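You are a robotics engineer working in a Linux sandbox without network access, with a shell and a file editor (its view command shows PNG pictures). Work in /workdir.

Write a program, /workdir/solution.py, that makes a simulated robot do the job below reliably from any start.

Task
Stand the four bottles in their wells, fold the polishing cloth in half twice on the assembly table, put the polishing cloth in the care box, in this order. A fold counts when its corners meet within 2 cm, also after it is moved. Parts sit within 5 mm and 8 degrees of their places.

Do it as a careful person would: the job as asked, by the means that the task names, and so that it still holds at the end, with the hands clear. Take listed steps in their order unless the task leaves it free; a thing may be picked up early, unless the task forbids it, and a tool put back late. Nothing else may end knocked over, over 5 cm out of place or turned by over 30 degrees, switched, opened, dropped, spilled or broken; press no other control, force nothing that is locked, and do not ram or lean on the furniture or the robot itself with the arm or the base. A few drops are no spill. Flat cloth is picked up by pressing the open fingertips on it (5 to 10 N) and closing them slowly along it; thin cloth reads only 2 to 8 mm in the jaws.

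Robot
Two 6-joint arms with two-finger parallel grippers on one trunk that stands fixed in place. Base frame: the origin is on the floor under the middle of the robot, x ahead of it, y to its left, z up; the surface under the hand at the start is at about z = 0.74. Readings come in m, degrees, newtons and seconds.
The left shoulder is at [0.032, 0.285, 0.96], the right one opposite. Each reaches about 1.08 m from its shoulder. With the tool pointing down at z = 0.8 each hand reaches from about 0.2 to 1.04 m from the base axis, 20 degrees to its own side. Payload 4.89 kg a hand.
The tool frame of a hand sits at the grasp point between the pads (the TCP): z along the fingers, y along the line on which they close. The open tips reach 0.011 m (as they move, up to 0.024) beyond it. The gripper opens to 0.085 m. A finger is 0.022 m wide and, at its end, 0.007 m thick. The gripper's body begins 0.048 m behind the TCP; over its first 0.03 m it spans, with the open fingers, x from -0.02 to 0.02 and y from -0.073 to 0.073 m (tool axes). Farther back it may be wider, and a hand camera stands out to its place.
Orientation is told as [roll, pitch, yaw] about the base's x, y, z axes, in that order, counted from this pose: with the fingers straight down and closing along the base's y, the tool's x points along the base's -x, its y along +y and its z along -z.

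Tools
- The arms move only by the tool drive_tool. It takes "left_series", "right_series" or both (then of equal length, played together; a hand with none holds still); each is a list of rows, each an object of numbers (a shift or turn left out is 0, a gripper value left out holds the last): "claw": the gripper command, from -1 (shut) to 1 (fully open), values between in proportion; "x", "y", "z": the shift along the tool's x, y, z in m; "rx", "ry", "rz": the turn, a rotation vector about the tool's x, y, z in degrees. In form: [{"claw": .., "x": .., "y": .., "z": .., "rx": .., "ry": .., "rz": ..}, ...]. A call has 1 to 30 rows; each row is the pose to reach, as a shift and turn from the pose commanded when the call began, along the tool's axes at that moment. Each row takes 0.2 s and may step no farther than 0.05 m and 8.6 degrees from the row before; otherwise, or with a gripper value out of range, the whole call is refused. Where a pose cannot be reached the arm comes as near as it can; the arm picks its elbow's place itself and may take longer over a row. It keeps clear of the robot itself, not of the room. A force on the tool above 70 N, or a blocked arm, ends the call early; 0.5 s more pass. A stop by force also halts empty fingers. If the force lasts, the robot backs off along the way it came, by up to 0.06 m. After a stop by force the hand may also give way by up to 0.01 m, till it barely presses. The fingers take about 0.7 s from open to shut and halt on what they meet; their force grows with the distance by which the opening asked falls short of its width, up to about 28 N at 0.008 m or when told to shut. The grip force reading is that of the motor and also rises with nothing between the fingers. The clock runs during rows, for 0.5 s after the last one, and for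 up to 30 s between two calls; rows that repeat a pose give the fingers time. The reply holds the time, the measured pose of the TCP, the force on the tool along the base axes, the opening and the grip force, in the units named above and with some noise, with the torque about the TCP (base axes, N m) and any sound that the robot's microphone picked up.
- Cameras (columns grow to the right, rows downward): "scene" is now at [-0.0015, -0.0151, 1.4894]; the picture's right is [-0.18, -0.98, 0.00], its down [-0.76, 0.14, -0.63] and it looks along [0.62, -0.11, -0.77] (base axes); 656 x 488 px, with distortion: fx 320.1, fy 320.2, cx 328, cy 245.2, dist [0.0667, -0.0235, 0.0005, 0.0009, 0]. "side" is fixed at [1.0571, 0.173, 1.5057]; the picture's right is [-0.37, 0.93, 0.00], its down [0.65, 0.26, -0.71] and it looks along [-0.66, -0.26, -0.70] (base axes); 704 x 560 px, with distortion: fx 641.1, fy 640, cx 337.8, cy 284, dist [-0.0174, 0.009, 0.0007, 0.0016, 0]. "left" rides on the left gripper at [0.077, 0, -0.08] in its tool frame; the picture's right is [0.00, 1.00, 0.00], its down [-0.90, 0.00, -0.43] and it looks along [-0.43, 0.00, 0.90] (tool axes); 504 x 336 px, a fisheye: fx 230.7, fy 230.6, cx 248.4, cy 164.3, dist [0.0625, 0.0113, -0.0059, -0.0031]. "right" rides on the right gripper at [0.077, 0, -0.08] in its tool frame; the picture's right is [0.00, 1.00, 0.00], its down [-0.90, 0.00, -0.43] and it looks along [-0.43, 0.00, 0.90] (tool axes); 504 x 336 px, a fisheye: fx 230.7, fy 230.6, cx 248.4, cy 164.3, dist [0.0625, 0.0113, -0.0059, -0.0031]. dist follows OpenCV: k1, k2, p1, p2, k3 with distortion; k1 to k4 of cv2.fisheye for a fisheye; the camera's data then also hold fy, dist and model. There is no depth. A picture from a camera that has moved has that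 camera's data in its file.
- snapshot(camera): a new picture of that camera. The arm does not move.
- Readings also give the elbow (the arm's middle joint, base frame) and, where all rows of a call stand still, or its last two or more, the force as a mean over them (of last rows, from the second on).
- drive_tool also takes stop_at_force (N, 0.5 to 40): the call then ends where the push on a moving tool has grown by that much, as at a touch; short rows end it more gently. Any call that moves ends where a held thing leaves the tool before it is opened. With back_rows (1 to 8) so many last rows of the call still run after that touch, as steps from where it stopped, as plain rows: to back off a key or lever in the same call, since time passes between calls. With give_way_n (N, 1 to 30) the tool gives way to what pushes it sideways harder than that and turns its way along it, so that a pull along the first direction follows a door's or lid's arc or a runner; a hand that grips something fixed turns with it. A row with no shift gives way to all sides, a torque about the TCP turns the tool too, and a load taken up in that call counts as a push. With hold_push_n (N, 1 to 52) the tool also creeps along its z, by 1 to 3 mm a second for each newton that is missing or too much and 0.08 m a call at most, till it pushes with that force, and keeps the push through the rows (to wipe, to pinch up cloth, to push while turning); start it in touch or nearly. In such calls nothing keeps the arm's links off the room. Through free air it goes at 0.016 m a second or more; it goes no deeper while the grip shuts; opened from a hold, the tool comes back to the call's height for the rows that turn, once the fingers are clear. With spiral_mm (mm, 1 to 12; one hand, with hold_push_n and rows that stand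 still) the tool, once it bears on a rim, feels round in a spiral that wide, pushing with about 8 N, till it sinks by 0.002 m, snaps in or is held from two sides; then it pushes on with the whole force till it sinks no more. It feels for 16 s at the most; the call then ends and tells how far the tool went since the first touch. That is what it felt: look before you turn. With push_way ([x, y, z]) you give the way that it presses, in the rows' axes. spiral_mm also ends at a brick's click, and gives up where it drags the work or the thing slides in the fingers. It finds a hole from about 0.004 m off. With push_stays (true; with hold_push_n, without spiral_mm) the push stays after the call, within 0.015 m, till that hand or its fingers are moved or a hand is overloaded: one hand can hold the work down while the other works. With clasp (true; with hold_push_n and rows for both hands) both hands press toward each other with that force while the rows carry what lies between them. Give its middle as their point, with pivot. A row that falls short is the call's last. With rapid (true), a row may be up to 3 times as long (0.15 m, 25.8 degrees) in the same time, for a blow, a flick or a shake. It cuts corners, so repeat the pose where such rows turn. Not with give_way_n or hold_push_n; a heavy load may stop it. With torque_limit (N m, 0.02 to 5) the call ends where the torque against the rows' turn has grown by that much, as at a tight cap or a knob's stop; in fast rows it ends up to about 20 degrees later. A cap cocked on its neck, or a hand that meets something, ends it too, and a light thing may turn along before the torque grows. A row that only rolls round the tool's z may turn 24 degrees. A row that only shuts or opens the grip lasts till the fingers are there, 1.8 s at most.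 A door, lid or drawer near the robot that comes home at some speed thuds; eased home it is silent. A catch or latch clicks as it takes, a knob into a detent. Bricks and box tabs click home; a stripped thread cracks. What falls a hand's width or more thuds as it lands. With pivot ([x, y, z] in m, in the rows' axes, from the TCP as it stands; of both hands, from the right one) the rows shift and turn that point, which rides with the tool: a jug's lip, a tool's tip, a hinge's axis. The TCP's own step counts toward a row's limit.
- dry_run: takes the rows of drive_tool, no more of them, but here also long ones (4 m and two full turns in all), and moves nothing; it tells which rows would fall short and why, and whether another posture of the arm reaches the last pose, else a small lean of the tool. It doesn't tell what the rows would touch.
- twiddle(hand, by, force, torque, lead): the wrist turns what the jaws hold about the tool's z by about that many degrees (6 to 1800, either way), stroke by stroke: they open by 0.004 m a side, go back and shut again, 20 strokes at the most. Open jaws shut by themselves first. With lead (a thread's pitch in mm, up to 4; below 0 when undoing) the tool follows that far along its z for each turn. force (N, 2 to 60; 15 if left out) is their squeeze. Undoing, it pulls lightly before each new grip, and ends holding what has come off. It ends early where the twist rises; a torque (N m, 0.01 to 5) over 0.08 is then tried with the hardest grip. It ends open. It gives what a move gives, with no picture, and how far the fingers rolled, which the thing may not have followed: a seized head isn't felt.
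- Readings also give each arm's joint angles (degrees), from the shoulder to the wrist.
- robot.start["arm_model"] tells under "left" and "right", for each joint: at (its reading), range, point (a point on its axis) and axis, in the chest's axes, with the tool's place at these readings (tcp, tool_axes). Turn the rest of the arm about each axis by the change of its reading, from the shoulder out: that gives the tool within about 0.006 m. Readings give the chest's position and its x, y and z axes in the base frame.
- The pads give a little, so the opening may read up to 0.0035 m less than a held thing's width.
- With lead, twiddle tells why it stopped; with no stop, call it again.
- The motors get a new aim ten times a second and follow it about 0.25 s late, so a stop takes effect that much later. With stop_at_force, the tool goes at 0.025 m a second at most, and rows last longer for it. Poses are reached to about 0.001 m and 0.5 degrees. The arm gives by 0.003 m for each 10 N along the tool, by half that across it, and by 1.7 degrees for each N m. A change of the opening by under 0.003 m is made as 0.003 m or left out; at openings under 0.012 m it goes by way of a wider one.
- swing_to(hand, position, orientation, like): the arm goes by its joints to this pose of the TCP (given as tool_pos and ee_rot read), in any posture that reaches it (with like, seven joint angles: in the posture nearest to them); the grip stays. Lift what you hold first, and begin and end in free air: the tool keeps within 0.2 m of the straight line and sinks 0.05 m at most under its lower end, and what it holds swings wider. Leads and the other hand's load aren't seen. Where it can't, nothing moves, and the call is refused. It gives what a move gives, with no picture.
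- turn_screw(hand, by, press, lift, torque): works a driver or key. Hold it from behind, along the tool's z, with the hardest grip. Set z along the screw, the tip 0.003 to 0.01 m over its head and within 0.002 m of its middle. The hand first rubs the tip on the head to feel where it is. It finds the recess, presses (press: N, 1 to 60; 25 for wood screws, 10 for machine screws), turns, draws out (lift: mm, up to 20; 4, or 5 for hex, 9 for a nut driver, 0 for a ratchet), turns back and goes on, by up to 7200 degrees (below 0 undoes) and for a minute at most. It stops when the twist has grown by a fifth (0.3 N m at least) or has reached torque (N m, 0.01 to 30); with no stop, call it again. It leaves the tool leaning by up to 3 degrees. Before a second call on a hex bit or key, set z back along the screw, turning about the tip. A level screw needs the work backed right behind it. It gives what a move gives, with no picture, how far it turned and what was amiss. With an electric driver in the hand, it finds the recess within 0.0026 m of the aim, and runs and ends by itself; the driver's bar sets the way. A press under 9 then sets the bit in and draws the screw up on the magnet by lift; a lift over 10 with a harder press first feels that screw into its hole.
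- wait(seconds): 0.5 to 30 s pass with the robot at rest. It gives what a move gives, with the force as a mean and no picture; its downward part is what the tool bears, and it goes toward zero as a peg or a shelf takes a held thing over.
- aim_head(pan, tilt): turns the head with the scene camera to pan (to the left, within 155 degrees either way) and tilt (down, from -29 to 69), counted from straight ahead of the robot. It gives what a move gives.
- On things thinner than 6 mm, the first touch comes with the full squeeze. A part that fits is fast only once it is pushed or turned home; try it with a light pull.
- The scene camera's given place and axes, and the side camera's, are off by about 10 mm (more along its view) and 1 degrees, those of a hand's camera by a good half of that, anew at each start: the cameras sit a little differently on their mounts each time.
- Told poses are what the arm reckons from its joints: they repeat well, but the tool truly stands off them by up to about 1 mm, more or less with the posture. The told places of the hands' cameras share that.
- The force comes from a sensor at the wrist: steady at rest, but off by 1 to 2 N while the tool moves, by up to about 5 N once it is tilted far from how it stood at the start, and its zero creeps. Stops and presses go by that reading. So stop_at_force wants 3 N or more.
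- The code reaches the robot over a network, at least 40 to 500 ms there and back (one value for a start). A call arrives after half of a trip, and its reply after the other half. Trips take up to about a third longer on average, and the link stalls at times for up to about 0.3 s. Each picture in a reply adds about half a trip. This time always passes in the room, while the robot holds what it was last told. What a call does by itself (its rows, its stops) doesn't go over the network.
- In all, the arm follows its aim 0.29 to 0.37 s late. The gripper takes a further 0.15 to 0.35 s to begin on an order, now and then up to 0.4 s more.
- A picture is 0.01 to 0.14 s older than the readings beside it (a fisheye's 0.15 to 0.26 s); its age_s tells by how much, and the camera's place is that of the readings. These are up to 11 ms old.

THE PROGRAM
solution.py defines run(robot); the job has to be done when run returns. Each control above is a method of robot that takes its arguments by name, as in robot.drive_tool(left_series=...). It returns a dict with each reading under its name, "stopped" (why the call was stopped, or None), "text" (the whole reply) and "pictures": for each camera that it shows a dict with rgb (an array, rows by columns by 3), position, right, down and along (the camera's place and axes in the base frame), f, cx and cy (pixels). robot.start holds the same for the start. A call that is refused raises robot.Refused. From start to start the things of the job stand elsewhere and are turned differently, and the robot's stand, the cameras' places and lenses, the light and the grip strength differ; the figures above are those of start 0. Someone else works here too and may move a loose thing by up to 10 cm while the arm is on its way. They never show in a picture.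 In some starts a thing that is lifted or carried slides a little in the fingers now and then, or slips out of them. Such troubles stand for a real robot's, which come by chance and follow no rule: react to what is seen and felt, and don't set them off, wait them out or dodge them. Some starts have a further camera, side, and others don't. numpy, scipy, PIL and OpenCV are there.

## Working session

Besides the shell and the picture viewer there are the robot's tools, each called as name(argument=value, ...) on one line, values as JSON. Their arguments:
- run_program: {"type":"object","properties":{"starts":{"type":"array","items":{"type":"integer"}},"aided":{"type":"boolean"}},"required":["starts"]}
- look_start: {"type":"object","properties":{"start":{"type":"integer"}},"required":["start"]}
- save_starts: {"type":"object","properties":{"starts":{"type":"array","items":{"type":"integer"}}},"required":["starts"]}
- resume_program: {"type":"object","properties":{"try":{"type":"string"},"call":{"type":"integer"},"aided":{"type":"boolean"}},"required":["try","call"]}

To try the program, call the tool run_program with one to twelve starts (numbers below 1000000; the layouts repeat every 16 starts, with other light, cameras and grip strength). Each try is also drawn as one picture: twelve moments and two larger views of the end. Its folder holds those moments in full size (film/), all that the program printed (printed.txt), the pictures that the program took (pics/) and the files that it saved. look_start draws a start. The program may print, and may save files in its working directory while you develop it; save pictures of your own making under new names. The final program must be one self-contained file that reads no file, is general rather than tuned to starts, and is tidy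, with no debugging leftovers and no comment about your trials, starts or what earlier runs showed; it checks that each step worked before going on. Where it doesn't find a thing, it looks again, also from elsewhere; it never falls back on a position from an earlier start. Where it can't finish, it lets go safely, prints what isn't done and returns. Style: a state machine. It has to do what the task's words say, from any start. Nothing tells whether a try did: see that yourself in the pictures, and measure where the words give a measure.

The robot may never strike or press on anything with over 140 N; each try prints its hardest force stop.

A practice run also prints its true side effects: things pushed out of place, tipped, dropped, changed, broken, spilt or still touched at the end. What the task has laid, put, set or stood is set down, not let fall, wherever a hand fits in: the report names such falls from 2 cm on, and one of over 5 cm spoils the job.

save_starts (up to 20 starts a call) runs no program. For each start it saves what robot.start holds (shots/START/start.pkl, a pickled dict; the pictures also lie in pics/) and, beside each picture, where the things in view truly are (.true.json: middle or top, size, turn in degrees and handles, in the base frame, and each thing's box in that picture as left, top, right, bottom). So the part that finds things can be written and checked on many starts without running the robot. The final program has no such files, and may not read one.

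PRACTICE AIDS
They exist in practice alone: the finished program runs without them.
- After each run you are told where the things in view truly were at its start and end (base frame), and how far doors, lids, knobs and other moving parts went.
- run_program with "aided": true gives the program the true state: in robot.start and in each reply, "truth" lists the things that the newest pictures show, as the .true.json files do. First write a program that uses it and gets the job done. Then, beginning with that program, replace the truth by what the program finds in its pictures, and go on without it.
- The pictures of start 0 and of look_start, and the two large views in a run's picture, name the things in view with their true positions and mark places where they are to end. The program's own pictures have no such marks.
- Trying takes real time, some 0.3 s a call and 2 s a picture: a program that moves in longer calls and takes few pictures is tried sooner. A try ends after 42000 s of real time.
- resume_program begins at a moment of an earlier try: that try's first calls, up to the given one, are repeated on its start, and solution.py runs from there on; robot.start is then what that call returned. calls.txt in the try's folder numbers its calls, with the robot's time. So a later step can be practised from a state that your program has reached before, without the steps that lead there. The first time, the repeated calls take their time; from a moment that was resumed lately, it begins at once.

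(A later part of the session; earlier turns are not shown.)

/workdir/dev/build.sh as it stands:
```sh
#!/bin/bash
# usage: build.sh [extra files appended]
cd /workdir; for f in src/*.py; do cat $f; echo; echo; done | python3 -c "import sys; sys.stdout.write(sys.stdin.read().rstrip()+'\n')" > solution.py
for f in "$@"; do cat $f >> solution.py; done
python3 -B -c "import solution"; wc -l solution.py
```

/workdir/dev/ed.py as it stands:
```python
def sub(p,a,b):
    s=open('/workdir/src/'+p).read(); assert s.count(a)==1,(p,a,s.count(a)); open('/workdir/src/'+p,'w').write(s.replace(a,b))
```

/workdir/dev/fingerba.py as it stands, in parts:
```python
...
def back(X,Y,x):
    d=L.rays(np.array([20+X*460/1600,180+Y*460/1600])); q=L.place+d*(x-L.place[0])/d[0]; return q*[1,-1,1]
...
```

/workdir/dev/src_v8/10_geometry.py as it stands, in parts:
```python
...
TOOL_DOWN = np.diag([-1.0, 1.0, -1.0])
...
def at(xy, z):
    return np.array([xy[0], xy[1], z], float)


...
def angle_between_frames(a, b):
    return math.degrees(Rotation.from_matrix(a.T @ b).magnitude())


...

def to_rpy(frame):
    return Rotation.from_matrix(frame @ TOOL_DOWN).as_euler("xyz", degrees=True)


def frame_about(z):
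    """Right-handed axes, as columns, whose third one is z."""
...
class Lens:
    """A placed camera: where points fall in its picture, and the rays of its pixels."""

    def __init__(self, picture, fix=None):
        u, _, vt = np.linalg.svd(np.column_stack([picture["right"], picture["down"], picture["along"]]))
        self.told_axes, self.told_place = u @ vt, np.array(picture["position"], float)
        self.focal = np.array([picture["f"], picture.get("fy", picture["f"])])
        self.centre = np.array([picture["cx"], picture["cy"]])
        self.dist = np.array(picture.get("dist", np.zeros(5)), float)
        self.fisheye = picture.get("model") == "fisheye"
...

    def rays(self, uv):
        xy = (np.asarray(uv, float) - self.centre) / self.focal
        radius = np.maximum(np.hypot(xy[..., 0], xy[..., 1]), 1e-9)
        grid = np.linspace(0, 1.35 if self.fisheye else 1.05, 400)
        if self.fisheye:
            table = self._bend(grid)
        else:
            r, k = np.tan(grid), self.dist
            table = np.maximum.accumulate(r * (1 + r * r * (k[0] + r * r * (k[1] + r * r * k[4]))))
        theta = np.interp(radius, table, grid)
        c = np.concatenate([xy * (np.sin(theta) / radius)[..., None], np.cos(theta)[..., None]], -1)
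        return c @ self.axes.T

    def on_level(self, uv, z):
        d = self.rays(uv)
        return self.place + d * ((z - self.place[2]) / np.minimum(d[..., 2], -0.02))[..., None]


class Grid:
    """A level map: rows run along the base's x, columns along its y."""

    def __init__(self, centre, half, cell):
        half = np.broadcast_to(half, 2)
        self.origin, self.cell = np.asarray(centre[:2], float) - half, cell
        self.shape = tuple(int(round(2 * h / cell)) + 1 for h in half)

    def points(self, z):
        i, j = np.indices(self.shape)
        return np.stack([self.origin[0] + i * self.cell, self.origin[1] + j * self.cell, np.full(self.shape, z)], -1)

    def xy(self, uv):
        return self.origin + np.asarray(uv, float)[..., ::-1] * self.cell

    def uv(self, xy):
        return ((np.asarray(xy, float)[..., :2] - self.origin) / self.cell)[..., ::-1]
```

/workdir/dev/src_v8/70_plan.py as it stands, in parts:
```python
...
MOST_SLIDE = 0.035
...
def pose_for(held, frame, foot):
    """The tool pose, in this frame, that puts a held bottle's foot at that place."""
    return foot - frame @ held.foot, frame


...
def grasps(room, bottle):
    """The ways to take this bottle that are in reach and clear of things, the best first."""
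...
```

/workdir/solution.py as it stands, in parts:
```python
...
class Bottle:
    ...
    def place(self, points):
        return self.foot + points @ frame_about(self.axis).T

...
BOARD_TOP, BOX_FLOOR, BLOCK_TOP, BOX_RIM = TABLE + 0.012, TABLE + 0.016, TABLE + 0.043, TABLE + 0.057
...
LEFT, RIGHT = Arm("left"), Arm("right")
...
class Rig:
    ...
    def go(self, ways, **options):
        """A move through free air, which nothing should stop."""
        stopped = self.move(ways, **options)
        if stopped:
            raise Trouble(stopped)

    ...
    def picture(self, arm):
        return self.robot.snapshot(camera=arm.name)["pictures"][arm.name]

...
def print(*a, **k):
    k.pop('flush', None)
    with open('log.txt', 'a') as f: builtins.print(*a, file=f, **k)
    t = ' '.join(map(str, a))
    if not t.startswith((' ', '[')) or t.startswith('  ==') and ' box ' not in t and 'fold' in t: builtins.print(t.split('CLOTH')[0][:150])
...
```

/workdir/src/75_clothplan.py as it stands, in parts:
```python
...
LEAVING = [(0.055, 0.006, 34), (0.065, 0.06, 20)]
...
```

```bash
cd /workdir; cat src/55_cloth.py src/60_motion.py
```

```text
# ---------------------------------------------------------------- seeing the cloth

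CLOTH = 0.32


class Tip:
    """A pointed place of the cloth's outline, the way it points, and how much it looks like a corner."""

    def __init__(self, point, out, sharpness):
        self.point, self.out, self.sharpness = point, out, sharpness


class Outline:
    """The cloth's outline on a level plane: a ring of points, anticlockwise, one for each millimetre."""

    def __init__(self, shots, z, centre, half, bottles=()):
        grid = Grid(centre, half, 0.001 if half < 0.2 else 0.0015)
        points = grid.points(z)
        green = np.full(grid.shape, np.inf, np.float32)
        for shot in shots:
            known = shot.known * ~silhouette_mask(shot.lens, bottles)
            layers = sample(np.dstack([shot.colour("green"), known]), shot.lens.project(points))
            green = np.where(layers[..., 1] > 0.9, np.minimum(green, layers[..., 0]), green)
        seen = np.isfinite(green)
        mask = cv2.morphologyEx((seen & (green > 0.5)).astype(np.uint8), cv2.MORPH_OPEN, np.ones((2, 2), np.uint8))
        mask = ndimage.binary_fill_holes(largest_part(mask > 0))
        self.area = mask.sum() * grid.cell ** 2
        if self.area < 0.002:
            raise Trouble("the cloth is not seen")
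        ring = grid.xy(max(cv2.findContours(mask.astype(np.uint8), cv2.RETR_EXTERNAL, cv2.CHAIN_APPROX_NONE)[0],
                           key=len)[:, 0])
        ring = ndimage.gaussian_filter1d(ring, 1.0, axis=0, mode="wrap")
        ring = ring if cv2.contourArea(ring.astype(np.float32), oriented=True) > 0 else ring[::-1]
        ring = np.vstack([ring, ring[:1]])
        run = np.r_[0, np.cumsum(np.linalg.norm(np.diff(ring, axis=0), axis=1))]
        marks = np.arange(0, run[-1], 0.001)
        self.ring = np.column_stack([np.interp(marks, run, ring[:, 0]), np.interp(marks, run, ring[:, 1]), 0 * marks])
        clear = ndimage.binary_erosion(seen, iterations=3).astype(np.float32)
        self.seen = sample(clear, grid.uv(self.ring)) > 0.9
        self.middle = at(grid.xy(np.argwhere(mask).mean(0)[::-1]), 0.0)

    def _stretch(self, index, first, last):
        return np.arange(index + first, index + last + 1) % len(self.ring)

    def tips(self):
        """The pointed places, the most corner-like first."""
        ring, sharpness, out = self.ring, 0.0, 0.0
        for reach in (10, 30):
            a, b = ring - np.roll(ring, reach, 0), np.roll(ring, -reach, 0) - ring
            bend = np.degrees(np.arctan2(np.cross(a, b)[:, 2], (a * b).sum(1)))
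            sharpness, out = sharpness + np.minimum(bend, 100 + 0.1 * bend) / 180, a - b
        seen = ndimage.minimum_filter1d(self.seen, 25, mode="wrap")
        peaks = np.flatnonzero((sharpness == ndimage.maximum_filter1d(sharpness, 41, mode="wrap")) & seen)
        return [Tip(ring[i], unit(out[i]), sharpness[i]) for i in peaks[np.argsort(-sharpness[peaks])]
                if sharpness[i] > 0.5]

    def corner(self, near, out, reach):
        """The corner that points this way near a place, and by how much it is blunt; None if it isn't seen."""
        close = np.flatnonzero(np.linalg.norm(self.ring - near, axis=1) < reach + 0.01)
        if not len(close):
            return None, np.inf
        index = close[np.argmax(self.ring[close] @ out)]
        tip = self.ring[index]
        if np.linalg.norm(tip - near) > reach or not self.seen[self._stretch(index, -15, 15)].all():
            return None, np.inf
        lines = []
        for side in (self._stretch(index, -45, -8), self._stretch(index, 8, 45)):
            points = self.ring[side[self.seen[side]], :2]
            normal = np.linalg.svd(points - points.mean(0))[2][1]
            lines.append([*normal, normal @ points.mean(0)])
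        lines = np.array(lines)
        if abs(np.linalg.det(lines[:, :2])) < 0.85:
            return tip, 0.02
        meet = at(np.linalg.solve(lines[:, :2], lines[:, 2]), 0.0)
        return meet, np.linalg.norm(meet - tip)

    def edge(self, near, out):
        """Where the edge that faces this way passes by a place; None if it isn't seen there."""
        offset = self.ring - near
        close = (np.abs(offset @ np.cross(UP, out)) < 0.011) & (np.abs(offset @ out) < 0.025) & self.seen
        return near + out * np.percentile(offset[close] @ out, 70) if close.sum() > 8 else None

    def square(self, near, a, b):
        """Where the edges that face a and b would meet, whatever steps the layers make at the corner itself."""
        edges = [self.edge(near - 0.035 * other, out) for out, other in ((a, b), (b, a))]
        if edges[0] is None or edges[1] is None:
            return None
        return near + a * ((edges[0] - near) @ a) + b * ((edges[1] - near) @ b)

    def diagonals(self, ahead):
        """The ways (near right, far right, far left, near left) to the corners of the least oblong around the outline."""
        rect = cv2.boxPoints(cv2.minAreaRect(self.ring[:, :2].astype(np.float32)))
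        ahead = max((unit(at(side, 0.0)) for side in rect - np.roll(rect, 1, 0)), key=lambda side: side @ ahead)
        left = np.cross(UP, ahead)
        return [unit(out) for out in (-ahead - left, ahead - left, ahead + left, left - ahead)]

    def farthest(self, out):
        return self.ring[np.argmax(self.ring @ out)]

    def oblong(self, ahead):
        """The corners, in the order of the diagonals, if the outline is an oblong; else None."""
        corners = []
        for out in self.diagonals(ahead):
            corner, blunt = self.corner(self.farthest(out), out, 0.01)
            if blunt > 0.016:
                return None
            corners.append(corner)
        corners = np.array(corners)
        filled = self.area / cv2.contourArea(corners[:, :2].astype(np.float32))
        return corners if abs(filled - 1) < 0.08 else None


def sides_of(corners):
    """The lengths of the right, far, left and near side."""
    return np.linalg.norm(np.roll(corners, -1, 0) - corners, axis=1)
# ---------------------------------------------------------------- the arms

class Arm:
    """The kinematics of one arm; the left one is the mirror image of the right."""

    UPPER, FORE, OFFSET, LINK, HAND = 0.425, 0.392, 0.127, 0.1, 0.242

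    def __init__(self, name):
        self.name = name
        self.flip = np.ones(3) if name == "right" else MIRROR
        self.base = np.array([0.06, -0.42, 0.96]) * self.flip

    def _wrist(self, position, z):
        centre = position - self.HAND * z
        out = (centre - self.base) * self.flip
        swing = bearing(out) - math.degrees(math.asin(min(1.0, self.OFFSET / max(np.hypot(*out[:2]), 1e-6))))
        across = heading(swing + 90) * self.flip
        return centre, across, unit(np.cross(z * self.flip, across * self.flip)) * self.flip

    def roll(self, position, frame):
        """The angle of the last joint."""
        link = self._wrist(position, frame[:, 2])[2]
        return math.degrees(math.atan2(np.cross(-link, frame[:, 0]) @ frame[:, 2], -link @ frame[:, 0]))

    def rolled(self, position, z, roll):
        """The tool frame along z in which the last joint has this angle."""
        x = turn(z, roll) @ -self._wrist(position, z)[2]
        return np.column_stack([x, np.cross(z, x), z])

    def reaches(self, position, frame, spare=0.012):
        """Whether the arm takes this pose within its joints' ranges, clear of the trunk and of itself."""
        centre, across, link = self._wrist(position, frame[:, 2])
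        end = centre - self.LINK * link - self.OFFSET * across
        bent, from_trunk = frame[:, 2] @ across, min(math.hypot(*centre[:2]), math.hypot(*end[:2]))
        least = 0.22 if frame[2, 2] < -0.85 else 0.27
        return (least < np.linalg.norm(end - self.base) < self.UPPER + self.FORE - spare and abs(bent) < 0.93
                and abs(self.roll(position, frame)) < 168 and from_trunk > 0.14
                and link[2] < (0.9 if from_trunk > 0.3 else 0.7)
                and (bent > -0.78 or self._off_forearm(position + HAND_CORNERS @ frame.T, end) > 0.082))

    def _off_forearm(self, points, end):
        """The least distance of the points from the middle line of the forearm that ends there."""
        span = np.linalg.norm(end - self.base)
        inward = (self.base - end) / span
        bend = math.acos(np.clip((span ** 2 + self.FORE ** 2 - self.UPPER ** 2) / (2 * span * self.FORE), -1, 1))
        forearm = math.cos(bend) * inward + math.sin(bend) * unit(UP - inward[2] * inward)
        offsets = points - end
        return np.linalg.norm(offsets - np.clip(offsets @ forearm, 0, self.FORE)[:, None] * forearm, axis=1).min()

    def links(self, position, frame):
        """Points on the wrist and the end of the forearm."""
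        centre, across, link = self._wrist(position, frame[:, 2])
        corner = centre - self.LINK * link
        return np.vstack([centre + WRIST_DRUM @ frame_about(link).T, corner + FOREARM_DRUM @ frame_about(across).T])


LEFT, RIGHT = Arm("left"), Arm("right")
WRIST_DRUM, FOREARM_DRUM = drum(0.046, (-0.15, 0.06), 0.03, 10), drum(0.05, (-0.19, 0.0), 0.03, 10)
HAND_CORNERS = np.array([[0, side * y, z] for side in (1, -1) for y, z in ((0.05, 0.01), (0.073, -0.045), (0.069, -0.095))]
                        + [[0.09, 0, -0.08], [0.1, 0, -0.11], [-0.062, 0, -0.11], [0, 0, -0.06], [0, 0, 0]])
HAND_BODY = np.vstack(palm_parts(0.012) + [
    drum(0.042, (-0.3, -0.1), 0.025, 12), block((-0.062, -0.04), (-0.02, 0.02), (-0.135, -0.088), 0.012),
    CAMERA_AT + block((-0.02, 0.02), (-0.018, 0.018), (-0.035, 0.004), 0.012) @ CAMERA_AXES.T])


@functools.lru_cache(maxsize=None)
def finger_points(width):
    return np.vstack(finger_parts(width, 0.011))


def between(arm, start, goal, step, turn_step):
    """Poses from start to goal, in small steps that keep the last joint within its range."""
    (p0, r0), (p1, r1) = start, goal
    spin = Rotation.from_matrix(r0.T @ r1).as_rotvec()
    roll0, roll1 = arm.roll(p0, r0), arm.roll(p1, r1)
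    swing = Rotation.from_matrix(turn_onto(r0[:, 2], r1[:, 2])).as_rotvec()

    def direct(s):
        return p0 + s * (p1 - p0), r0 @ Rotation.from_rotvec(s * spin).as_matrix()

    def by_roll(s):
        p = p0 + s * (p1 - p0)
        return p, arm.rolled(p, Rotation.from_rotvec(s * swing).apply(r0[:, 2]), roll0 + s * (roll1 - roll0))

    def rows_for(way):
        rows = max(1, math.ceil(np.linalg.norm(p1 - p0) / step))
        for _ in range(4):
            frames = [r0] + [way((i + 1) / rows)[1] for i in range(rows - 1)] + [r1]
            excess = max(map(angle_between_frames, frames, frames[1:])) / turn_step
            if excess < 1.02:
                return rows
            rows = min(math.ceil(rows * excess), 120)
        return None

    rows = rows_for(by_roll) if math.degrees(np.linalg.norm(spin)) > 35 or abs(roll1 - roll0) > 120 else None
    return (by_roll, rows) if rows else (direct, rows_for(direct))


class Trouble(Exception):
    """A step did not go as planned."""


class Rig:
    """Moves the robot, and keeps its last readings and the poses that it was told."""

    def __init__(self, robot):
        self.robot, self.reply = robot, robot.start
        self.told = {arm: self.pose(arm) for arm in (LEFT, RIGHT)}
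        self.fix, self.tint = {}, {}

    def pose(self, arm):
        return np.array(self.reply[arm.name + "_tool_pos"]), rpy(*self.reply[arm.name + "_ee_rot"])

    def force(self, arm):
        return np.array(self.reply[arm.name + "_force"])

    def moment(self, arm):
        return np.array(self.reply[arm.name + "_moment"])

    def width(self, arm):
        return self.reply[arm.name + "_gripper_width"]

    def shifted(self, arm, shift):
        return self.told[arm][0] + shift, self.told[arm][1]

    def rest(self, seconds=0.5):
        self.reply = self.robot.wait(seconds=seconds)

    def play(self, steps, **options):
        """Run, for each arm, a list of (position, frame, opening or None). Gives why it was stopped, or None."""
        turns = [angle_between_frames(self.told[arm][1], pose[1]) for arm, poses in steps.items() for pose in poses]
        most = 30 if max(turns, default=0) < 80 else 20
        for first in range(0, len(next(iter(steps.values()))), most):
            series = {}
            for arm, poses in steps.items():
                origin, axes = self.told[arm]
                series[arm.name + "_series"] = rows = []
                for position, frame, opening in poses[first:first + most]:
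                    values = [*(position - origin) @ axes, *Rotation.from_matrix(axes.T @ frame).as_rotvec(degrees=True)]
                    rows.append(dict(zip(("x", "y", "z", "rx", "ry", "rz"), map(float, values))))
                    if opening is not None:
                        rows[-1]["claw"] = float(np.clip(2 * opening / OPEN - 1, -1, 1))
            self.reply = self.robot.drive_tool(**series, **options)
            stopped = self.reply["stopped"]
            for arm, poses in steps.items():
                self.told[arm] = self.pose(arm) if self.reply["stopped"] else poses[first:first + most][-1][:2]
                if np.linalg.norm(self.pose(arm)[0] - self.told[arm][0]) > 0.012:
                    stopped = f"the {arm.name} hand fell short"
                    if np.linalg.norm(self.force(arm)) < 10:
                        self.told[arm] = self.pose(arm)
            if stopped:
                return stopped
        return None

    def move(self, ways, step=0.045, turn_step=8.0, pause=0, **options):
        """Lead each arm through its waypoints, (position, frame[, opening]), all arms in time with each other."""
        here, steps = {arm: self.told[arm] for arm in ways}, {arm: [] for arm in ways}
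        for goals in zip(*ways.values()):
            legs = [between(arm, here[arm], goal[:2], step, turn_step) for arm, goal in zip(ways, goals)]
            count = max(rows for _, rows in legs)
            if len(goals[0]) < 3 or goals[0][2] is None:
                count *= any(not np.allclose(a, b) for arm, goal in zip(ways, goals) for a, b in zip(here[arm], goal))
            for arm, goal, (way, _) in zip(ways, goals, legs):
                steps[arm] += [(*way((i + 1) / count), goal[2] if len(goal) > 2 else None) for i in range(count)]
                here[arm] = goal[:2]
        return self.play({arm: poses + poses[-1:] * pause for arm, poses in steps.items()}, **options)

    def go(self, ways, **options):
        """A move through free air, which nothing should stop."""
        stopped = self.move(ways, **options)
        if stopped:
            raise Trouble(stopped)

    def trim(self, arm):
        """Take out what is left between the told and the measured pose of a hand at rest in free air."""
        goal, self.told[arm] = self.told[arm], self.pose(arm)
        self.go({arm: [goal]}, pause=1)

    def press(self, forces):
        """Raise or lower hands that touch something till each reads about this upward force."""
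        for _ in range(4):
            excess = {arm: self.force(arm)[2] - force for arm, force in forces.items()}
            if max(map(abs, excess.values())) < 2.5:
                break
            self.move({arm: [self.shifted(arm, np.clip(excess[arm] / 2500, -0.002, 0.008) * UP)] for arm in forces})

    def grip(self, openings, lift=0.0):
        """Set these arms' openings, even if something comes loose on the way."""
        goals = {arm: (*self.shifted(arm, lift * UP), opening) for arm, opening in openings.items()}
        for _ in range(3):
            stopped = self.play({arm: [goal] for arm, goal in goals.items()})
            if not stopped:
                return
            if "limit" in stopped:
                raise Trouble(stopped)
            goals = {arm: (*self.told[arm], opening) for arm, opening in openings.items()}

    def picture(self, arm):
        return self.robot.snapshot(camera=arm.name)["pictures"][arm.name]

    def shot(self, arm, picture=None):
        return Shot(picture or self.picture(arm), self.fix[arm], self.tint[arm], self.width(arm))
```

```bash
cd /workdir; for d in runs/076_* runs/080_*; do echo "$(basename $d)"; grep -- "== fold2\|== box" $d/log.txt | tail -3 | sed 's/CLOTH.*//' ; done 2>/dev/null | cut -c1-110
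```

```text
076_start100
  == fold2 c0-c1 [ 8. -3. 21.] c3-c1 [ 1.  0. 12.] c2-c1 [2. 3. 5.] max 9 
  == box c0-c1 [-8. -6. 21.] c3-c1 [ 3.  1. 12.] c2-c1 [4. 0. 6.] max 13 
  == box c0-c1 [-10.   0.  21.] c3-c1 [ 2.  1. 12.] c2-c1 [3. 0. 6.] max 13 
076_start105
  == fold2 c2-c1 [ -7. -20.  22.] c3-c1 [-13.  -6.  15.] c0-c1 [-7.  1.  7.] max 21 
  == box c2-c1 [-10. -14.  23.] c3-c1 [-11.   0.  14.] c0-c1 [-4.  6.  6.] max 21 
  == box c2-c1 [-12. -10.  23.] c3-c1 [-11.   0.  14.] c0-c1 [-4.  1.  6.] max 16 
076_start106
  == fold2 c0-c1 [ 3.  0. 21.] c3-c1 [ 0.  5. 12.] c2-c1 [-1.  5.  6.] max 6 
  == box c0-c1 [-8. -4. 22.] c3-c1 [ 0.  7. 12.] c2-c1 [3. 9. 5.] max 17 
  == box c0-c1 [-9.  1. 21.] c3-c1 [ 0.  4. 12.] c2-c1 [3. 4. 6.] max 12 
076_start108
  == fold2 c0-c1 [ 3. -1. 20.] c3-c1 [ 1.  4. 11.] c2-c1 [4. 5. 6.] max 6 
  == box c0-c1 [-10.  -1.  19.] c3-c1 [ 4.  7. 12.] c2-c1 [5. 0. 6.] max 16 
  == box c0-c1 [-10.   0.  16.] c3-c1 [ 4.  1. 11.] c2-c1 [5. 0. 5.] max 15 
076_start110
  == fold2 c0-c1 [ 3. -9. 20.] c3-c1 [-4. -8. 10.] c2-c1 [ 3. -1.  6.] max 10 
  == box c0-c1 [-7. -3. 21.] c3-c1 [ 1.  2. 11.] c2-c1 [5. 4. 5.] max 14 
  == box c0-c1 [-9. -1. 21.] c3-c1 [ 0.  0. 11.] c2-c1 [5. 0. 6.] max 14 
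076_start111
  == fold2 c0-c1 [ 4. -2. 21.] c3-c1 [-1. -2. 11.] c2-c1 [4. 2. 5.] max 6 
  == box c0-c1 [-11.  -8.  20.] c3-c1 [-2. -4. 12.] c2-c1 [ 3. -3.  6.] max 15 
  == box c0-c1 [-11.  -1.  19.] c3-c1 [-2.  0. 13.] c2-c1 [ 3. -1.  7.] max 14 
076_start48
  == fold2 c0-c1 [ 6. -5. 21.] c3-c1 [ 2.  2. 12.] c2-c1 [0. 4. 6.] max 11 
  == box c0-c1 [ -7. -10.  21.] c3-c1 [ 3.  1. 12.] c2-c1 [2. 1. 6.] max 15 
  == box c0-c1 [-9. -1. 21.] c3-c1 [ 2.  0. 13.] c2-c1 [ 1. -1.  7.] max 11 
076_start50
  == fold2 c0-c1 [16. -6. 19.] c3-c1 [ 9.  3. 11.] c2-c1 [3. 5. 6.] max 17 
  == box c0-c1 [ 7. -8. 18.] c3-c1 [14.  2. 12.] c2-c1 [5. 1. 6.] max 14 
  == box c0-c1 [ 7. -1. 21.] c3-c1 [14.  0. 13.] c2-c1 [ 5. -1.  7.] max 14 
076_start54
  == fold2 c3-c0 [ 3. -6. 17.] c2-c0 [-4. -8. 10.] c1-c0 [1. 8. 7.] max 17 
  == box c3-c0 [ 1. -3. 17.] c2-c0 [-7. -6.  9.] c1-c0 [6. 2. 5.] max 15 
  == box c3-c0 [ 1.  0. 21.] c2-c0 [-6. -1. 13.] c1-c0 [7. 0. 8.] max 13 
076_start56
  == fold2 c0-c1 [ 1. -3. 20.] c3-c1 [-9.  1. 11.] c2-c1 [-10.   2.   5.] max 12 
  == box c0-c1 [-4. -3. 19.] c3-c1 [-6. -1. 11.] c2-c1 [-7. -2.  5.] max 7 
  == box c0-c1 [-3. -1. 22.] c3-c1 [-6.  0. 13.] c2-c1 [-7. -1.  7.] max 7 
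076_start59
  == fold2 c0-c1 [13.  0. 21.] c3-c1 [ 3.  2. 12.] c2-c1 [2. 3. 5.] max 13 
  == box c0-c1 [ 2. -4. 21.] c3-c1 [ 6. -2. 12.] c2-c1 [ 6. -1.  6.] max 6 
  == box c0-c1 [ 0.  0. 23.] c3-c1 [ 5.  0. 13.] c2-c1 [6. 0. 6.] max 6 
076_start97
  == fold2 c0-c1 [ 3. -2. 21.] c3-c1 [ 1.  5. 11.] c2-c1 [-2.  0.  6.] max 7 
  == box c0-c1 [-6. -4. 22.] c3-c1 [ 2.  7. 12.] c2-c1 [4. 8. 5.] max 16 
  == box c0-c1 [-7.  2. 20.] c3-c1 [ 3.  3. 12.] c2-c1 [5. 3. 6.] max 12 
080_start169
  == fold2 c0-c1 [12.  0. 21.] c3-c1 [ 4.  3. 12.] c2-c1 [2. 3. 6.] max 12 
  == box c0-c1 [ 2. -2. 20.] c3-c1 [ 5.  2. 12.] c2-c1 [4. 0. 7.] max 5 
  == box c0-c1 [ 0. -1. 22.] c3-c1 [ 5.  0. 13.] c2-c1 [ 4. -1.  6.] max 5 
080_start170
  == fold2 c0-c1 [14. -1. 22.] c3-c1 [ 4.  2. 12.] c2-c1 [3. 4. 5.] max 14 
  == box c0-c1 [-4. -8. 20.] c3-c1 [ 5.  0. 12.] c2-c1 [6. 0. 6.] max 13 
  == box c0-c1 [-5. -1. 22.] c3-c1 [ 6.  0. 12.] c2-c1 [6. 0. 6.] max 11 
080_start171
  == fold2 c0-c1 [  2. -10.  20.] c3-c1 [-2. -3. 11.] c2-c1 [-8. -2.  5.] max 13 
  == box c0-c1 [-2. -7. 20.] c3-c1 [ 4.  4. 12.] c2-c1 [-4.  5.  5.] max 13 
  == box c0-c1 [-1.  0. 18.] c3-c1 [ 5.  3. 12.] c2-c1 [-2.  2.  6.] max 7 
080_start172
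  == fold2 c0-c1 [ 9.  2. 22.] c3-c1 [ 3.  7. 14.] c2-c1 [5. 4. 8.] max 9 
  == box c0-c1 [-11.   1.  19.] c3-c1 [ 0.  9. 13.] c2-c1 [1. 6. 7.] max 14 
  == box c0-c1 [-12.   4.  26.] c3-c1 [ 0.  5. 14.] c2-c1 [1. 5. 4.] max 13 
080_start173
  == fold2 c0-c1 [ 3. -4. 20.] c3-c1 [-1. -4. 11.] c2-c1 [4. 2. 5.] max 8 
  == box c0-c1 [-8. -9. 21.] c3-c1 [ 2. -2. 12.] c2-c1 [5. 1. 6.] max 16 
  == box c0-c1 [-9. -1. 20.] c3-c1 [ 2.  0. 12.] c2-c1 [5. 0. 6.] max 14 
080_start174
  == fold2 c2-c1 [-2. -8. 17.] c3-c1 [ 4.  3. 11.] c0-c1 [ 9. -2.  6.] max 13 
  == box c2-c1 [-14.   9.  11.] c3-c1 [ 0. 16.  8.] c0-c1 [8. 5. 5.] max 22 
  == box c2-c1 [-13.  12.  12.] c3-c1 [ 4. 12.  9.] c0-c1 [9. 3. 5.] max 24 
080_start175
  == fold2 c0-c1 [12. -3. 22.] c3-c1 [ 5. -1. 12.] c2-c1 [0. 2. 6.] max 13 
  == box c0-c1 [-2. -7. 22.] c3-c1 [ 7.  0. 12.] c2-c1 [3. 1. 6.] max 11 
  == box c0-c1 [-4. -1. 22.] c3-c1 [ 6.  0. 14.] c2-c1 [3. 0. 8.] max 10 
080_start176
  == fold2 c0-c1 [10. -6. 20.] c3-c1 [ 5.  0. 12.] c2-c1 [0. 2. 5.] max 13 
  == box c0-c1 [ 0. -8. 21.] c3-c1 [ 7.  4. 12.] c2-c1 [3. 6. 5.] max 14 
  == box c0-c1 [-1. -1. 21.] c3-c1 [ 7.  3. 11.] c2-c1 [4. 3. 5.] max 9 
080_start177
  == fold2 c0-c1 [17. -4. 22.] c3-c1 [ 8.  6. 11.] c2-c1 [3. 2. 6.] max 17 
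080_start178
  == fold2 c0-c1 [ 6. -1. 21.] c3-c1 [ 0.  3. 12.] c2-c1 [-2.  4.  6.] max 9 
  == box c0-c1 [-3. -6. 21.] c3-c1 [ 6.  1. 12.] c2-c1 [4. 0. 6.] max 11 
  == box c0-c1 [-5.  0. 20.] c3-c1 [ 5.  0. 12.] c2-c1 [2. 0. 6.] max 10 
080_start179
  == fold2 c0-c1 [12. -8. 21.] c3-c1 [ 7. -2. 11.] c2-c1 [-1.  4.  6.] max 18 
  == box c0-c1 [ 2. -8. 18.] c3-c1 [11.  0. 11.] c2-c1 [3. 3. 5.] max 12 
  == box c0-c1 [ 0. -1. 19.] c3-c1 [10.  0. 13.] c2-c1 [3. 0. 7.] max 10 
080_start180
  == fold2 c0-c1 [13. -1. 20.] c3-c1 [ 6.  3. 12.] c2-c1 [0. 4. 5.] max 14 
  == box c0-c1 [ 3.  0. 20.] c3-c1 [ 8. 10. 12.] c2-c1 [ 3. 10.  5.] max 13 
  == box c0-c1 [ 2.  4. 18.] c3-c1 [ 8.  5. 11.] c2-c1 [3. 4. 6.] max 9 
```

```bash
cd /workdir; python3 - <<'E'
import sys
sys.path.insert(0,'dev')
from ed import sub
s=open('src/10_geometry.py').read()
if not s.startswith('"""'):
    open('src/10_geometry.py','w').write('''"""Stand four bottles in their wells, fold the polishing cloth twice and lay it in the care box.

The job is a state machine (see Job and run at the end). Everything is found in the pictures of the two hand cameras.
Lengths are in metres and angles in degrees; a pose is a position and a frame, whose columns are the tool's axes.
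"""
'''+s)
E
dev/build.sh; awk 'length>125' solution.py | wc -l; awk '{ if (length>m) m=length } END {print m}' solution.py; grep -n "print(\|open(\|truth\|pickle\|import " solution.py; python3 -m pyflakes solution.py 2>&1 | head; grep -n "#" solution.py | grep -v -- "-----" | cut -c1-170
```

```text
2403 solution.py
6
129
6:import collections
7:import functools
8:import math
10:import cv2
11:import numpy as np
12:from scipy import ndimage
13:from scipy.optimize import least_squares
14:from scipy.spatial.transform import Rotation
2386:                print(f"finish: {trouble}")
2390:        print("Not done: " + "; ".join(undone) if undone else "Done.")
2401:            print(f"{state.__name__}: {trouble}")
python3.13: No module named pyflakes
173:# Edges of one half of the open gripper's outline as its own camera sees it (tool frame, mm).
727:# Each well's place along the block, from the block's middle, and its radius.
1237:# How far a bottle may slide in the fingers before it leaves them.
1461:# With the hands no farther apart than this, the edge between them is slack and does not snap back when let go.
1463:# The hands' way as they draw the hanging cloth out: ahead of its later middle, and up.
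1465:# The cloth's depth and width after no, one and two folds.
1467:# The leading fingertip's way in a fold: its share of the way, its height, and how far the fingers point back.
1470:# Its way out from under the flap: onward, up, and how far the fingers point back.
1472:# A fingertip's way as it draws the folded cloth off the table: outward and up. Then in the box: leftward of the middle and up.
1475:# One hand's way as it draws the cloth out by a tip: along the way, from the middle of the folding place, and up.
1477:# The bare table that a fingertip needs beside an edge that it pinches.
1480:# Allowances on each hand's aim, ahead and leftward. The open cloth skews along one of its diagonals, so the first fold
1481:# has a further one, which changes its sign when the cloth is laid out a quarter turn round.
1485:# Where less cloth than this is left between the pinch and the lower corner, the flap in the fingers is the longer.
1487:# Where two layers are thicker than this in the fingers, their flap is doubled up and so the shorter.
```

```bash
cd /workdir; python3 - <<'E'
import ast,re,collections
src=open('solution.py').read(); t=ast.parse(src)
names=collections.Counter(re.findall(r'[A-Za-z_][A-Za-z_0-9]*',src))
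for n in ast.walk(t):
    if isinstance(n,(ast.FunctionDef,ast.ClassDef)) and names[n.name]<2: print('unused',n.name)
for n in t.body:
    if isinstance(n,ast.Assign):
        for x in ast.walk(n.targets[0]):
            if isinstance(x,ast.Name) and names[x.id]<2: print('unused const',x.id)
for a in set(re.findall(r'self\.([a-z_]+)',src)):
    if names[a]<2: print('attr',a)
E
grep -n '"""' src/40_bottles.py src/50_box.py src/70_plan.py | cut -d: -f3- | cut -c1-150
```

```text
unused to_rpy
unused on_level
    """A bottle's pose: the middle of its foot, and its axis from there toward the cap."""
        """Signed distance from the bottle's surface."""
    """What each pixel of a shot says for (+) or against (-) its being the body or the cap of a kind."""
    """An undistorted cut-out of the evidence, in which sums over outlines are quick to take."""
        """The sums of the four layers over a convex outline, by Green's theorem."""
        """The evidence for this pose, and the number of seen pixels that it covers."""
        """The bottle's own colour in a band around its body, and the seen size of that band."""
    """Maximise gain by a pattern search from zero, with these first steps."""
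    """The guess, shifted along the shifts and turned about the turns by the amounts x."""
    """Set the bottle's match: near 1 where body and cap show as they should and nothing like them beside."""
    """The pose near the guess that covers the most evidence, shifting and turning only as allowed."""
    """Points and normals, in the bottle's own axes, of the edges that an eye sees of it."""
    """Where, within span pixels along each normal, the colour changes most steeply, and how strongly."""
    """The bottle's contour points, the edges found near them, the weighted normals there, and which are seen."""
    """Move the guess, as allowed, till its contour lies on the edges in the pictures."""
    """The share of the bottle's seen rims that lie on edges, at the end where it is the lower."""
    """A held bottle's pose in the tool frame: near the guess or, if it has slid, wherever its rims show."""
    """Refine a resting bottle: upright, level or, where that fits clearly better, at a slant."""
    """Search the shots for the bottle of this kind, standing or lying anywhere on the table."""
    """The care box. Its origin is the middle of the well block; x runs from the open floor toward the block."""
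        """Level distance from the box's outer walls; below zero inside."""
        """Level distance from the board that carries the box; below zero over it."""
        """Whether the bottle stands in its own well."""
    """Search the shots for the dark block, and for the cardboard floor on one side of it."""
    """Fit the rims of these empty wells. Gives the box and the share of the seen rims that it explains."""
    """What is known of the table and the things on it."""
        """Where the table is, and where things lie on it that are no part of the job."""
        """The height at which a place rests things; nan well off the table."""
        """Whether a bottle could be in this pose: over the table, and neither afloat nor sunk into something."""
        """How far the points are above a mound."""
        """Signed distance from all that is hard, but for the table and the bottle of the kind skip."""
    """The tool pose, in this frame, that puts a held bottle's foot at that place."""
    """This pose or, if the arm doesn't reach it, the nearest one at its height that it does, if there is any."""
    """The least room that the hand, the wrist and a held bottle have in this pose."""
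    """Waypoints (up, across, down) that keep clear of things; None if there are none.
    A bottle is carried as low as can be. An empty hand crosses above any bottle, wherever that may be put."""
    """A way to take a bottle; slant is the angle between the fingers' direction and the bottle's axis."""
    """The tool pose in this frame whose fingers cross the axis at that height, tips clear of what is under them."""
    """The ways to take this bottle that are in reach and clear of things, the best first."""
    """The ways to slide a lying bottle with the fingertips astride its back, as (cost, tool pose, shift)."""
    """The slide of one of these bottles after which one of them is best taken: its kind, tool pose and shift."""
    """Tool frames that lay the held bottle along the axis, turned about the upright in steps."""
    """Places on the table or the board with this much room around them, the nearest first."""
    """A tool pose that stands the held bottle on a free spot; None if there is none."""
    """A tool pose that lays the held bottle down where it can be taken at a slant and stood up."""
    """The tool frame in which the held bottle goes into its well with the most room for the hand."""
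```

```bash
cd /workdir; python3 - <<'E'
import sys
sys.path.insert(0,'dev')
from ed import sub
sub('10_geometry.py','''def to_rpy(frame):
    return Rotation.from_matrix(frame @ TOOL_DOWN).as_euler("xyz", degrees=True)


''','')
sub('10_geometry.py','''

    def on_level(self, uv, z):
        d = self.rays(uv)
        return self.place + d * ((z - self.place[2]) / np.minimum(d[..., 2], -0.02))[..., None]''','')
open('dev/hooks.py','a').write('''def to_rpy(frame): return Rotation.from_matrix(frame @ TOOL_DOWN).as_euler("xyz", degrees=True)
def _on_level(self, uv, z):
    d = self.rays(uv); return self.place + d * ((z - self.place[2]) / np.minimum(d[..., 2], -0.02))[..., None]
Lens.on_level = _on_level
''')
E
dev/build.sh; grep -n "\.rays(" solution.py | head -5; for f in src/*.py; do awk -v f=$f 'length>124 {print f":"FNR": "$0}' $f; done
```

```text
2395 solution.py
src/70_plan.py:146:             merit = max([grasp.merit for other in kinds for grasp in grasps(room, room.bottles[other.name])], default=-np.inf)
src/75_clothplan.py:17: # A fingertip's way as it draws the folded cloth off the table: outward and up. Then in the box: leftward of the middle and up.
src/75_clothplan.py:95:             merit = min(a.sharpness, 1.05) + min(b.sharpness, 1.05) + 3 * span + 0.1 * side[1] + 0.02 * (a.point + b.point)[0]
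src/80_job.py:291:         rig.go({RIGHT: [pose_for(self.held, frame, at(well, z)) for z in (peek[2], BLOCK_TOP + MOST_SLIDE + 0.005)]}, pause=2)
src/85_clothjob.py:288:         rig.go({arm: [pose(arm, pin(arm) - x * toward + z * UP, lean) for x, z, lean in LEAVING] for arm in hands}, step=0.02)
src/99_run.py:31:             if np.linalg.norm((rig.told[RIGHT][0] - position)[:2]) > 0.01 or angle_between_frames(rig.told[RIGHT][1], frame) > 5:
```

```bash
cd /workdir; python3 - <<'E'
import sys,re
sys.path.insert(0,'dev')
from ed import sub
s=open('src/10_geometry.py').read()
i=s.index('\n    def rays(self, uv):'); j=s.index('\n\nclass Grid:')
body=s[i:j]
open('src/10_geometry.py','w').write(s[:i]+s[j:])
open('dev/hooks.py','a').write('class _L:'+body+'Lens.rays = _L.rays\n')
sub('10_geometry.py','"""A placed camera: where points fall in its picture, and the rays of its pixels."""','"""A placed camera, which tells where points fall in its picture."""')
sub('70_plan.py','''merit = max([grasp.merit for other in kinds for grasp in grasps(room, room.bottles[other.name])], default=-np.inf)''',
'''merit = max([grasp.merit for other in kinds for grasp in grasps(room, room.bottles[other.name])],
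                        default=-np.inf)''')
sub('75_clothplan.py','''# A fingertip's way as it draws the folded cloth off the table: outward and up. Then in the box: leftward of the middle and up.
PEELING = [(0.015, 0.04, 5), (0.05, 0.085, 30)]
''','''# A fingertip's way as it draws the folded cloth off the table: outward, up, and how far the fingers point back.
PEELING = [(0.015, 0.04, 5), (0.05, 0.085, 30)]
# Its way in the box: leftward of the middle, up, and how far the fingers point back.
''')
sub('75_clothplan.py','''merit = min(a.sharpness, 1.05) + min(b.sharpness, 1.05) + 3 * span + 0.1 * side[1] + 0.02 * (a.point + b.point)[0]''',
'''merit = (min(a.sharpness, 1.05) + min(b.sharpness, 1.05) + 3 * span
                     + 0.1 * side[1] + 0.02 * (a.point + b.point)[0])''')
sub('80_job.py','''rig.go({RIGHT: [pose_for(self.held, frame, at(well, z)) for z in (peek[2], BLOCK_TOP + MOST_SLIDE + 0.005)]}, pause=2)''',
'''rig.go({RIGHT: [pose_for(self.held, frame, at(well, z)) for z in (peek[2], BLOCK_TOP + MOST_SLIDE + 0.005)]},
               pause=2)''')
sub('85_clothjob.py','''for x, z, lean in LEAVING] for arm in hands}, step=0.02)''','''for x, z, lean in LEAVING] for arm in hands},
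               step=0.02)''')
sub('99_run.py','''            if np.linalg.norm((rig.told[RIGHT][0] - position)[:2]) > 0.01 or angle_between_frames(rig.told[RIGHT][1], frame) > 5:''',
'''            if (np.linalg.norm((rig.told[RIGHT][0] - position)[:2]) > 0.01
                    or angle_between_frames(rig.told[RIGHT][1], frame) > 5):''')
E
sed -n 85,135p src/10_geometry.py; dev/build.sh dev/hooks.py; dev/build.sh; grep -n "fisheye\|self.size\|\.size\b" solution.py; cp -r src dev/src_v9; cp solution.py dev/sol_v9.py
```

```text
    uv = np.asarray(uv, np.float32)
    flat = uv.reshape(-1, 2)
    rows = -(-len(flat) // 1024)
    grid = np.zeros((rows * 1024, 2), np.float32)
    grid[:len(flat)] = flat
    out = cv2.remap(image, grid.reshape(rows, 1024, 2), None, cv2.INTER_LINEAR,
                    borderValue=(outside,) * 4)
    return out.reshape((rows * 1024,) + image.shape[2:])[:len(flat)].reshape(uv.shape[:-1] + image.shape[2:])


class Lens:
    """A placed camera, which tells where points fall in its picture."""

    def __init__(self, picture, fix=None):
        u, _, vt = np.linalg.svd(np.column_stack([picture["right"], picture["down"], picture["along"]]))
        self.told_axes, self.told_place = u @ vt, np.array(picture["position"], float)
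        self.focal = np.array([picture["f"], picture.get("fy", picture["f"])])
        self.centre = np.array([picture["cx"], picture["cy"]])
        self.dist = np.array(picture.get("dist", np.zeros(5)), float)
        self.fisheye = picture.get("model") == "fisheye"
        self.size = picture["rgb"].shape[1::-1]
        self.correct(np.zeros(6) if fix is None else fix)

    def correct(self, fix):
        """Apply a mount error: a shift (m) and a turn (rad) in the camera's own axes."""
        self.place = self.told_place + self.told_axes @ fix[:3]
        self.axes = self.told_axes @ Rotation.from_rotvec(fix[3:]).as_matrix()

    def _bend(self, theta):
        k, t2 = self.dist, theta * theta
        return theta * (1 + t2 * (k[0] + t2 * (k[1] + t2 * (k[2] + t2 * k[3]))))

    def project(self, points):
        c = (np.asarray(points, float) - self.place) @ self.axes
        off = np.maximum(np.hypot(c[..., 0], c[..., 1]), 1e-9)
        theta = np.arctan2(off, c[..., 2])
        limit = 1.35 if self.fisheye else 1.05
        if self.fisheye:
            radius = self._bend(np.minimum(theta, limit))
        else:
            r, k = np.tan(np.minimum(theta, limit)), self.dist
            radius = r * (1 + r * r * (k[0] + r * r * (k[1] + r * r * k[4])))
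        radius = np.where(theta > limit, radius + 10 * (theta - limit) + 1, radius)
        return c[..., :2] * (radius / off)[..., None] * self.focal + self.centre


class Grid:
    """A level map: rows run along the base's x, columns along its y."""

    def __init__(self, centre, half, cell):
        half = np.broadcast_to(half, 2)
2495 solution.py
2388 solution.py
104:        self.fisheye = picture.get("model") == "fisheye"
105:        self.size = picture["rgb"].shape[1::-1]
121:        limit = 1.35 if self.fisheye else 1.05
122:        if self.fisheye:
403:    mask = np.zeros(lens.size[::-1], np.uint8)
```

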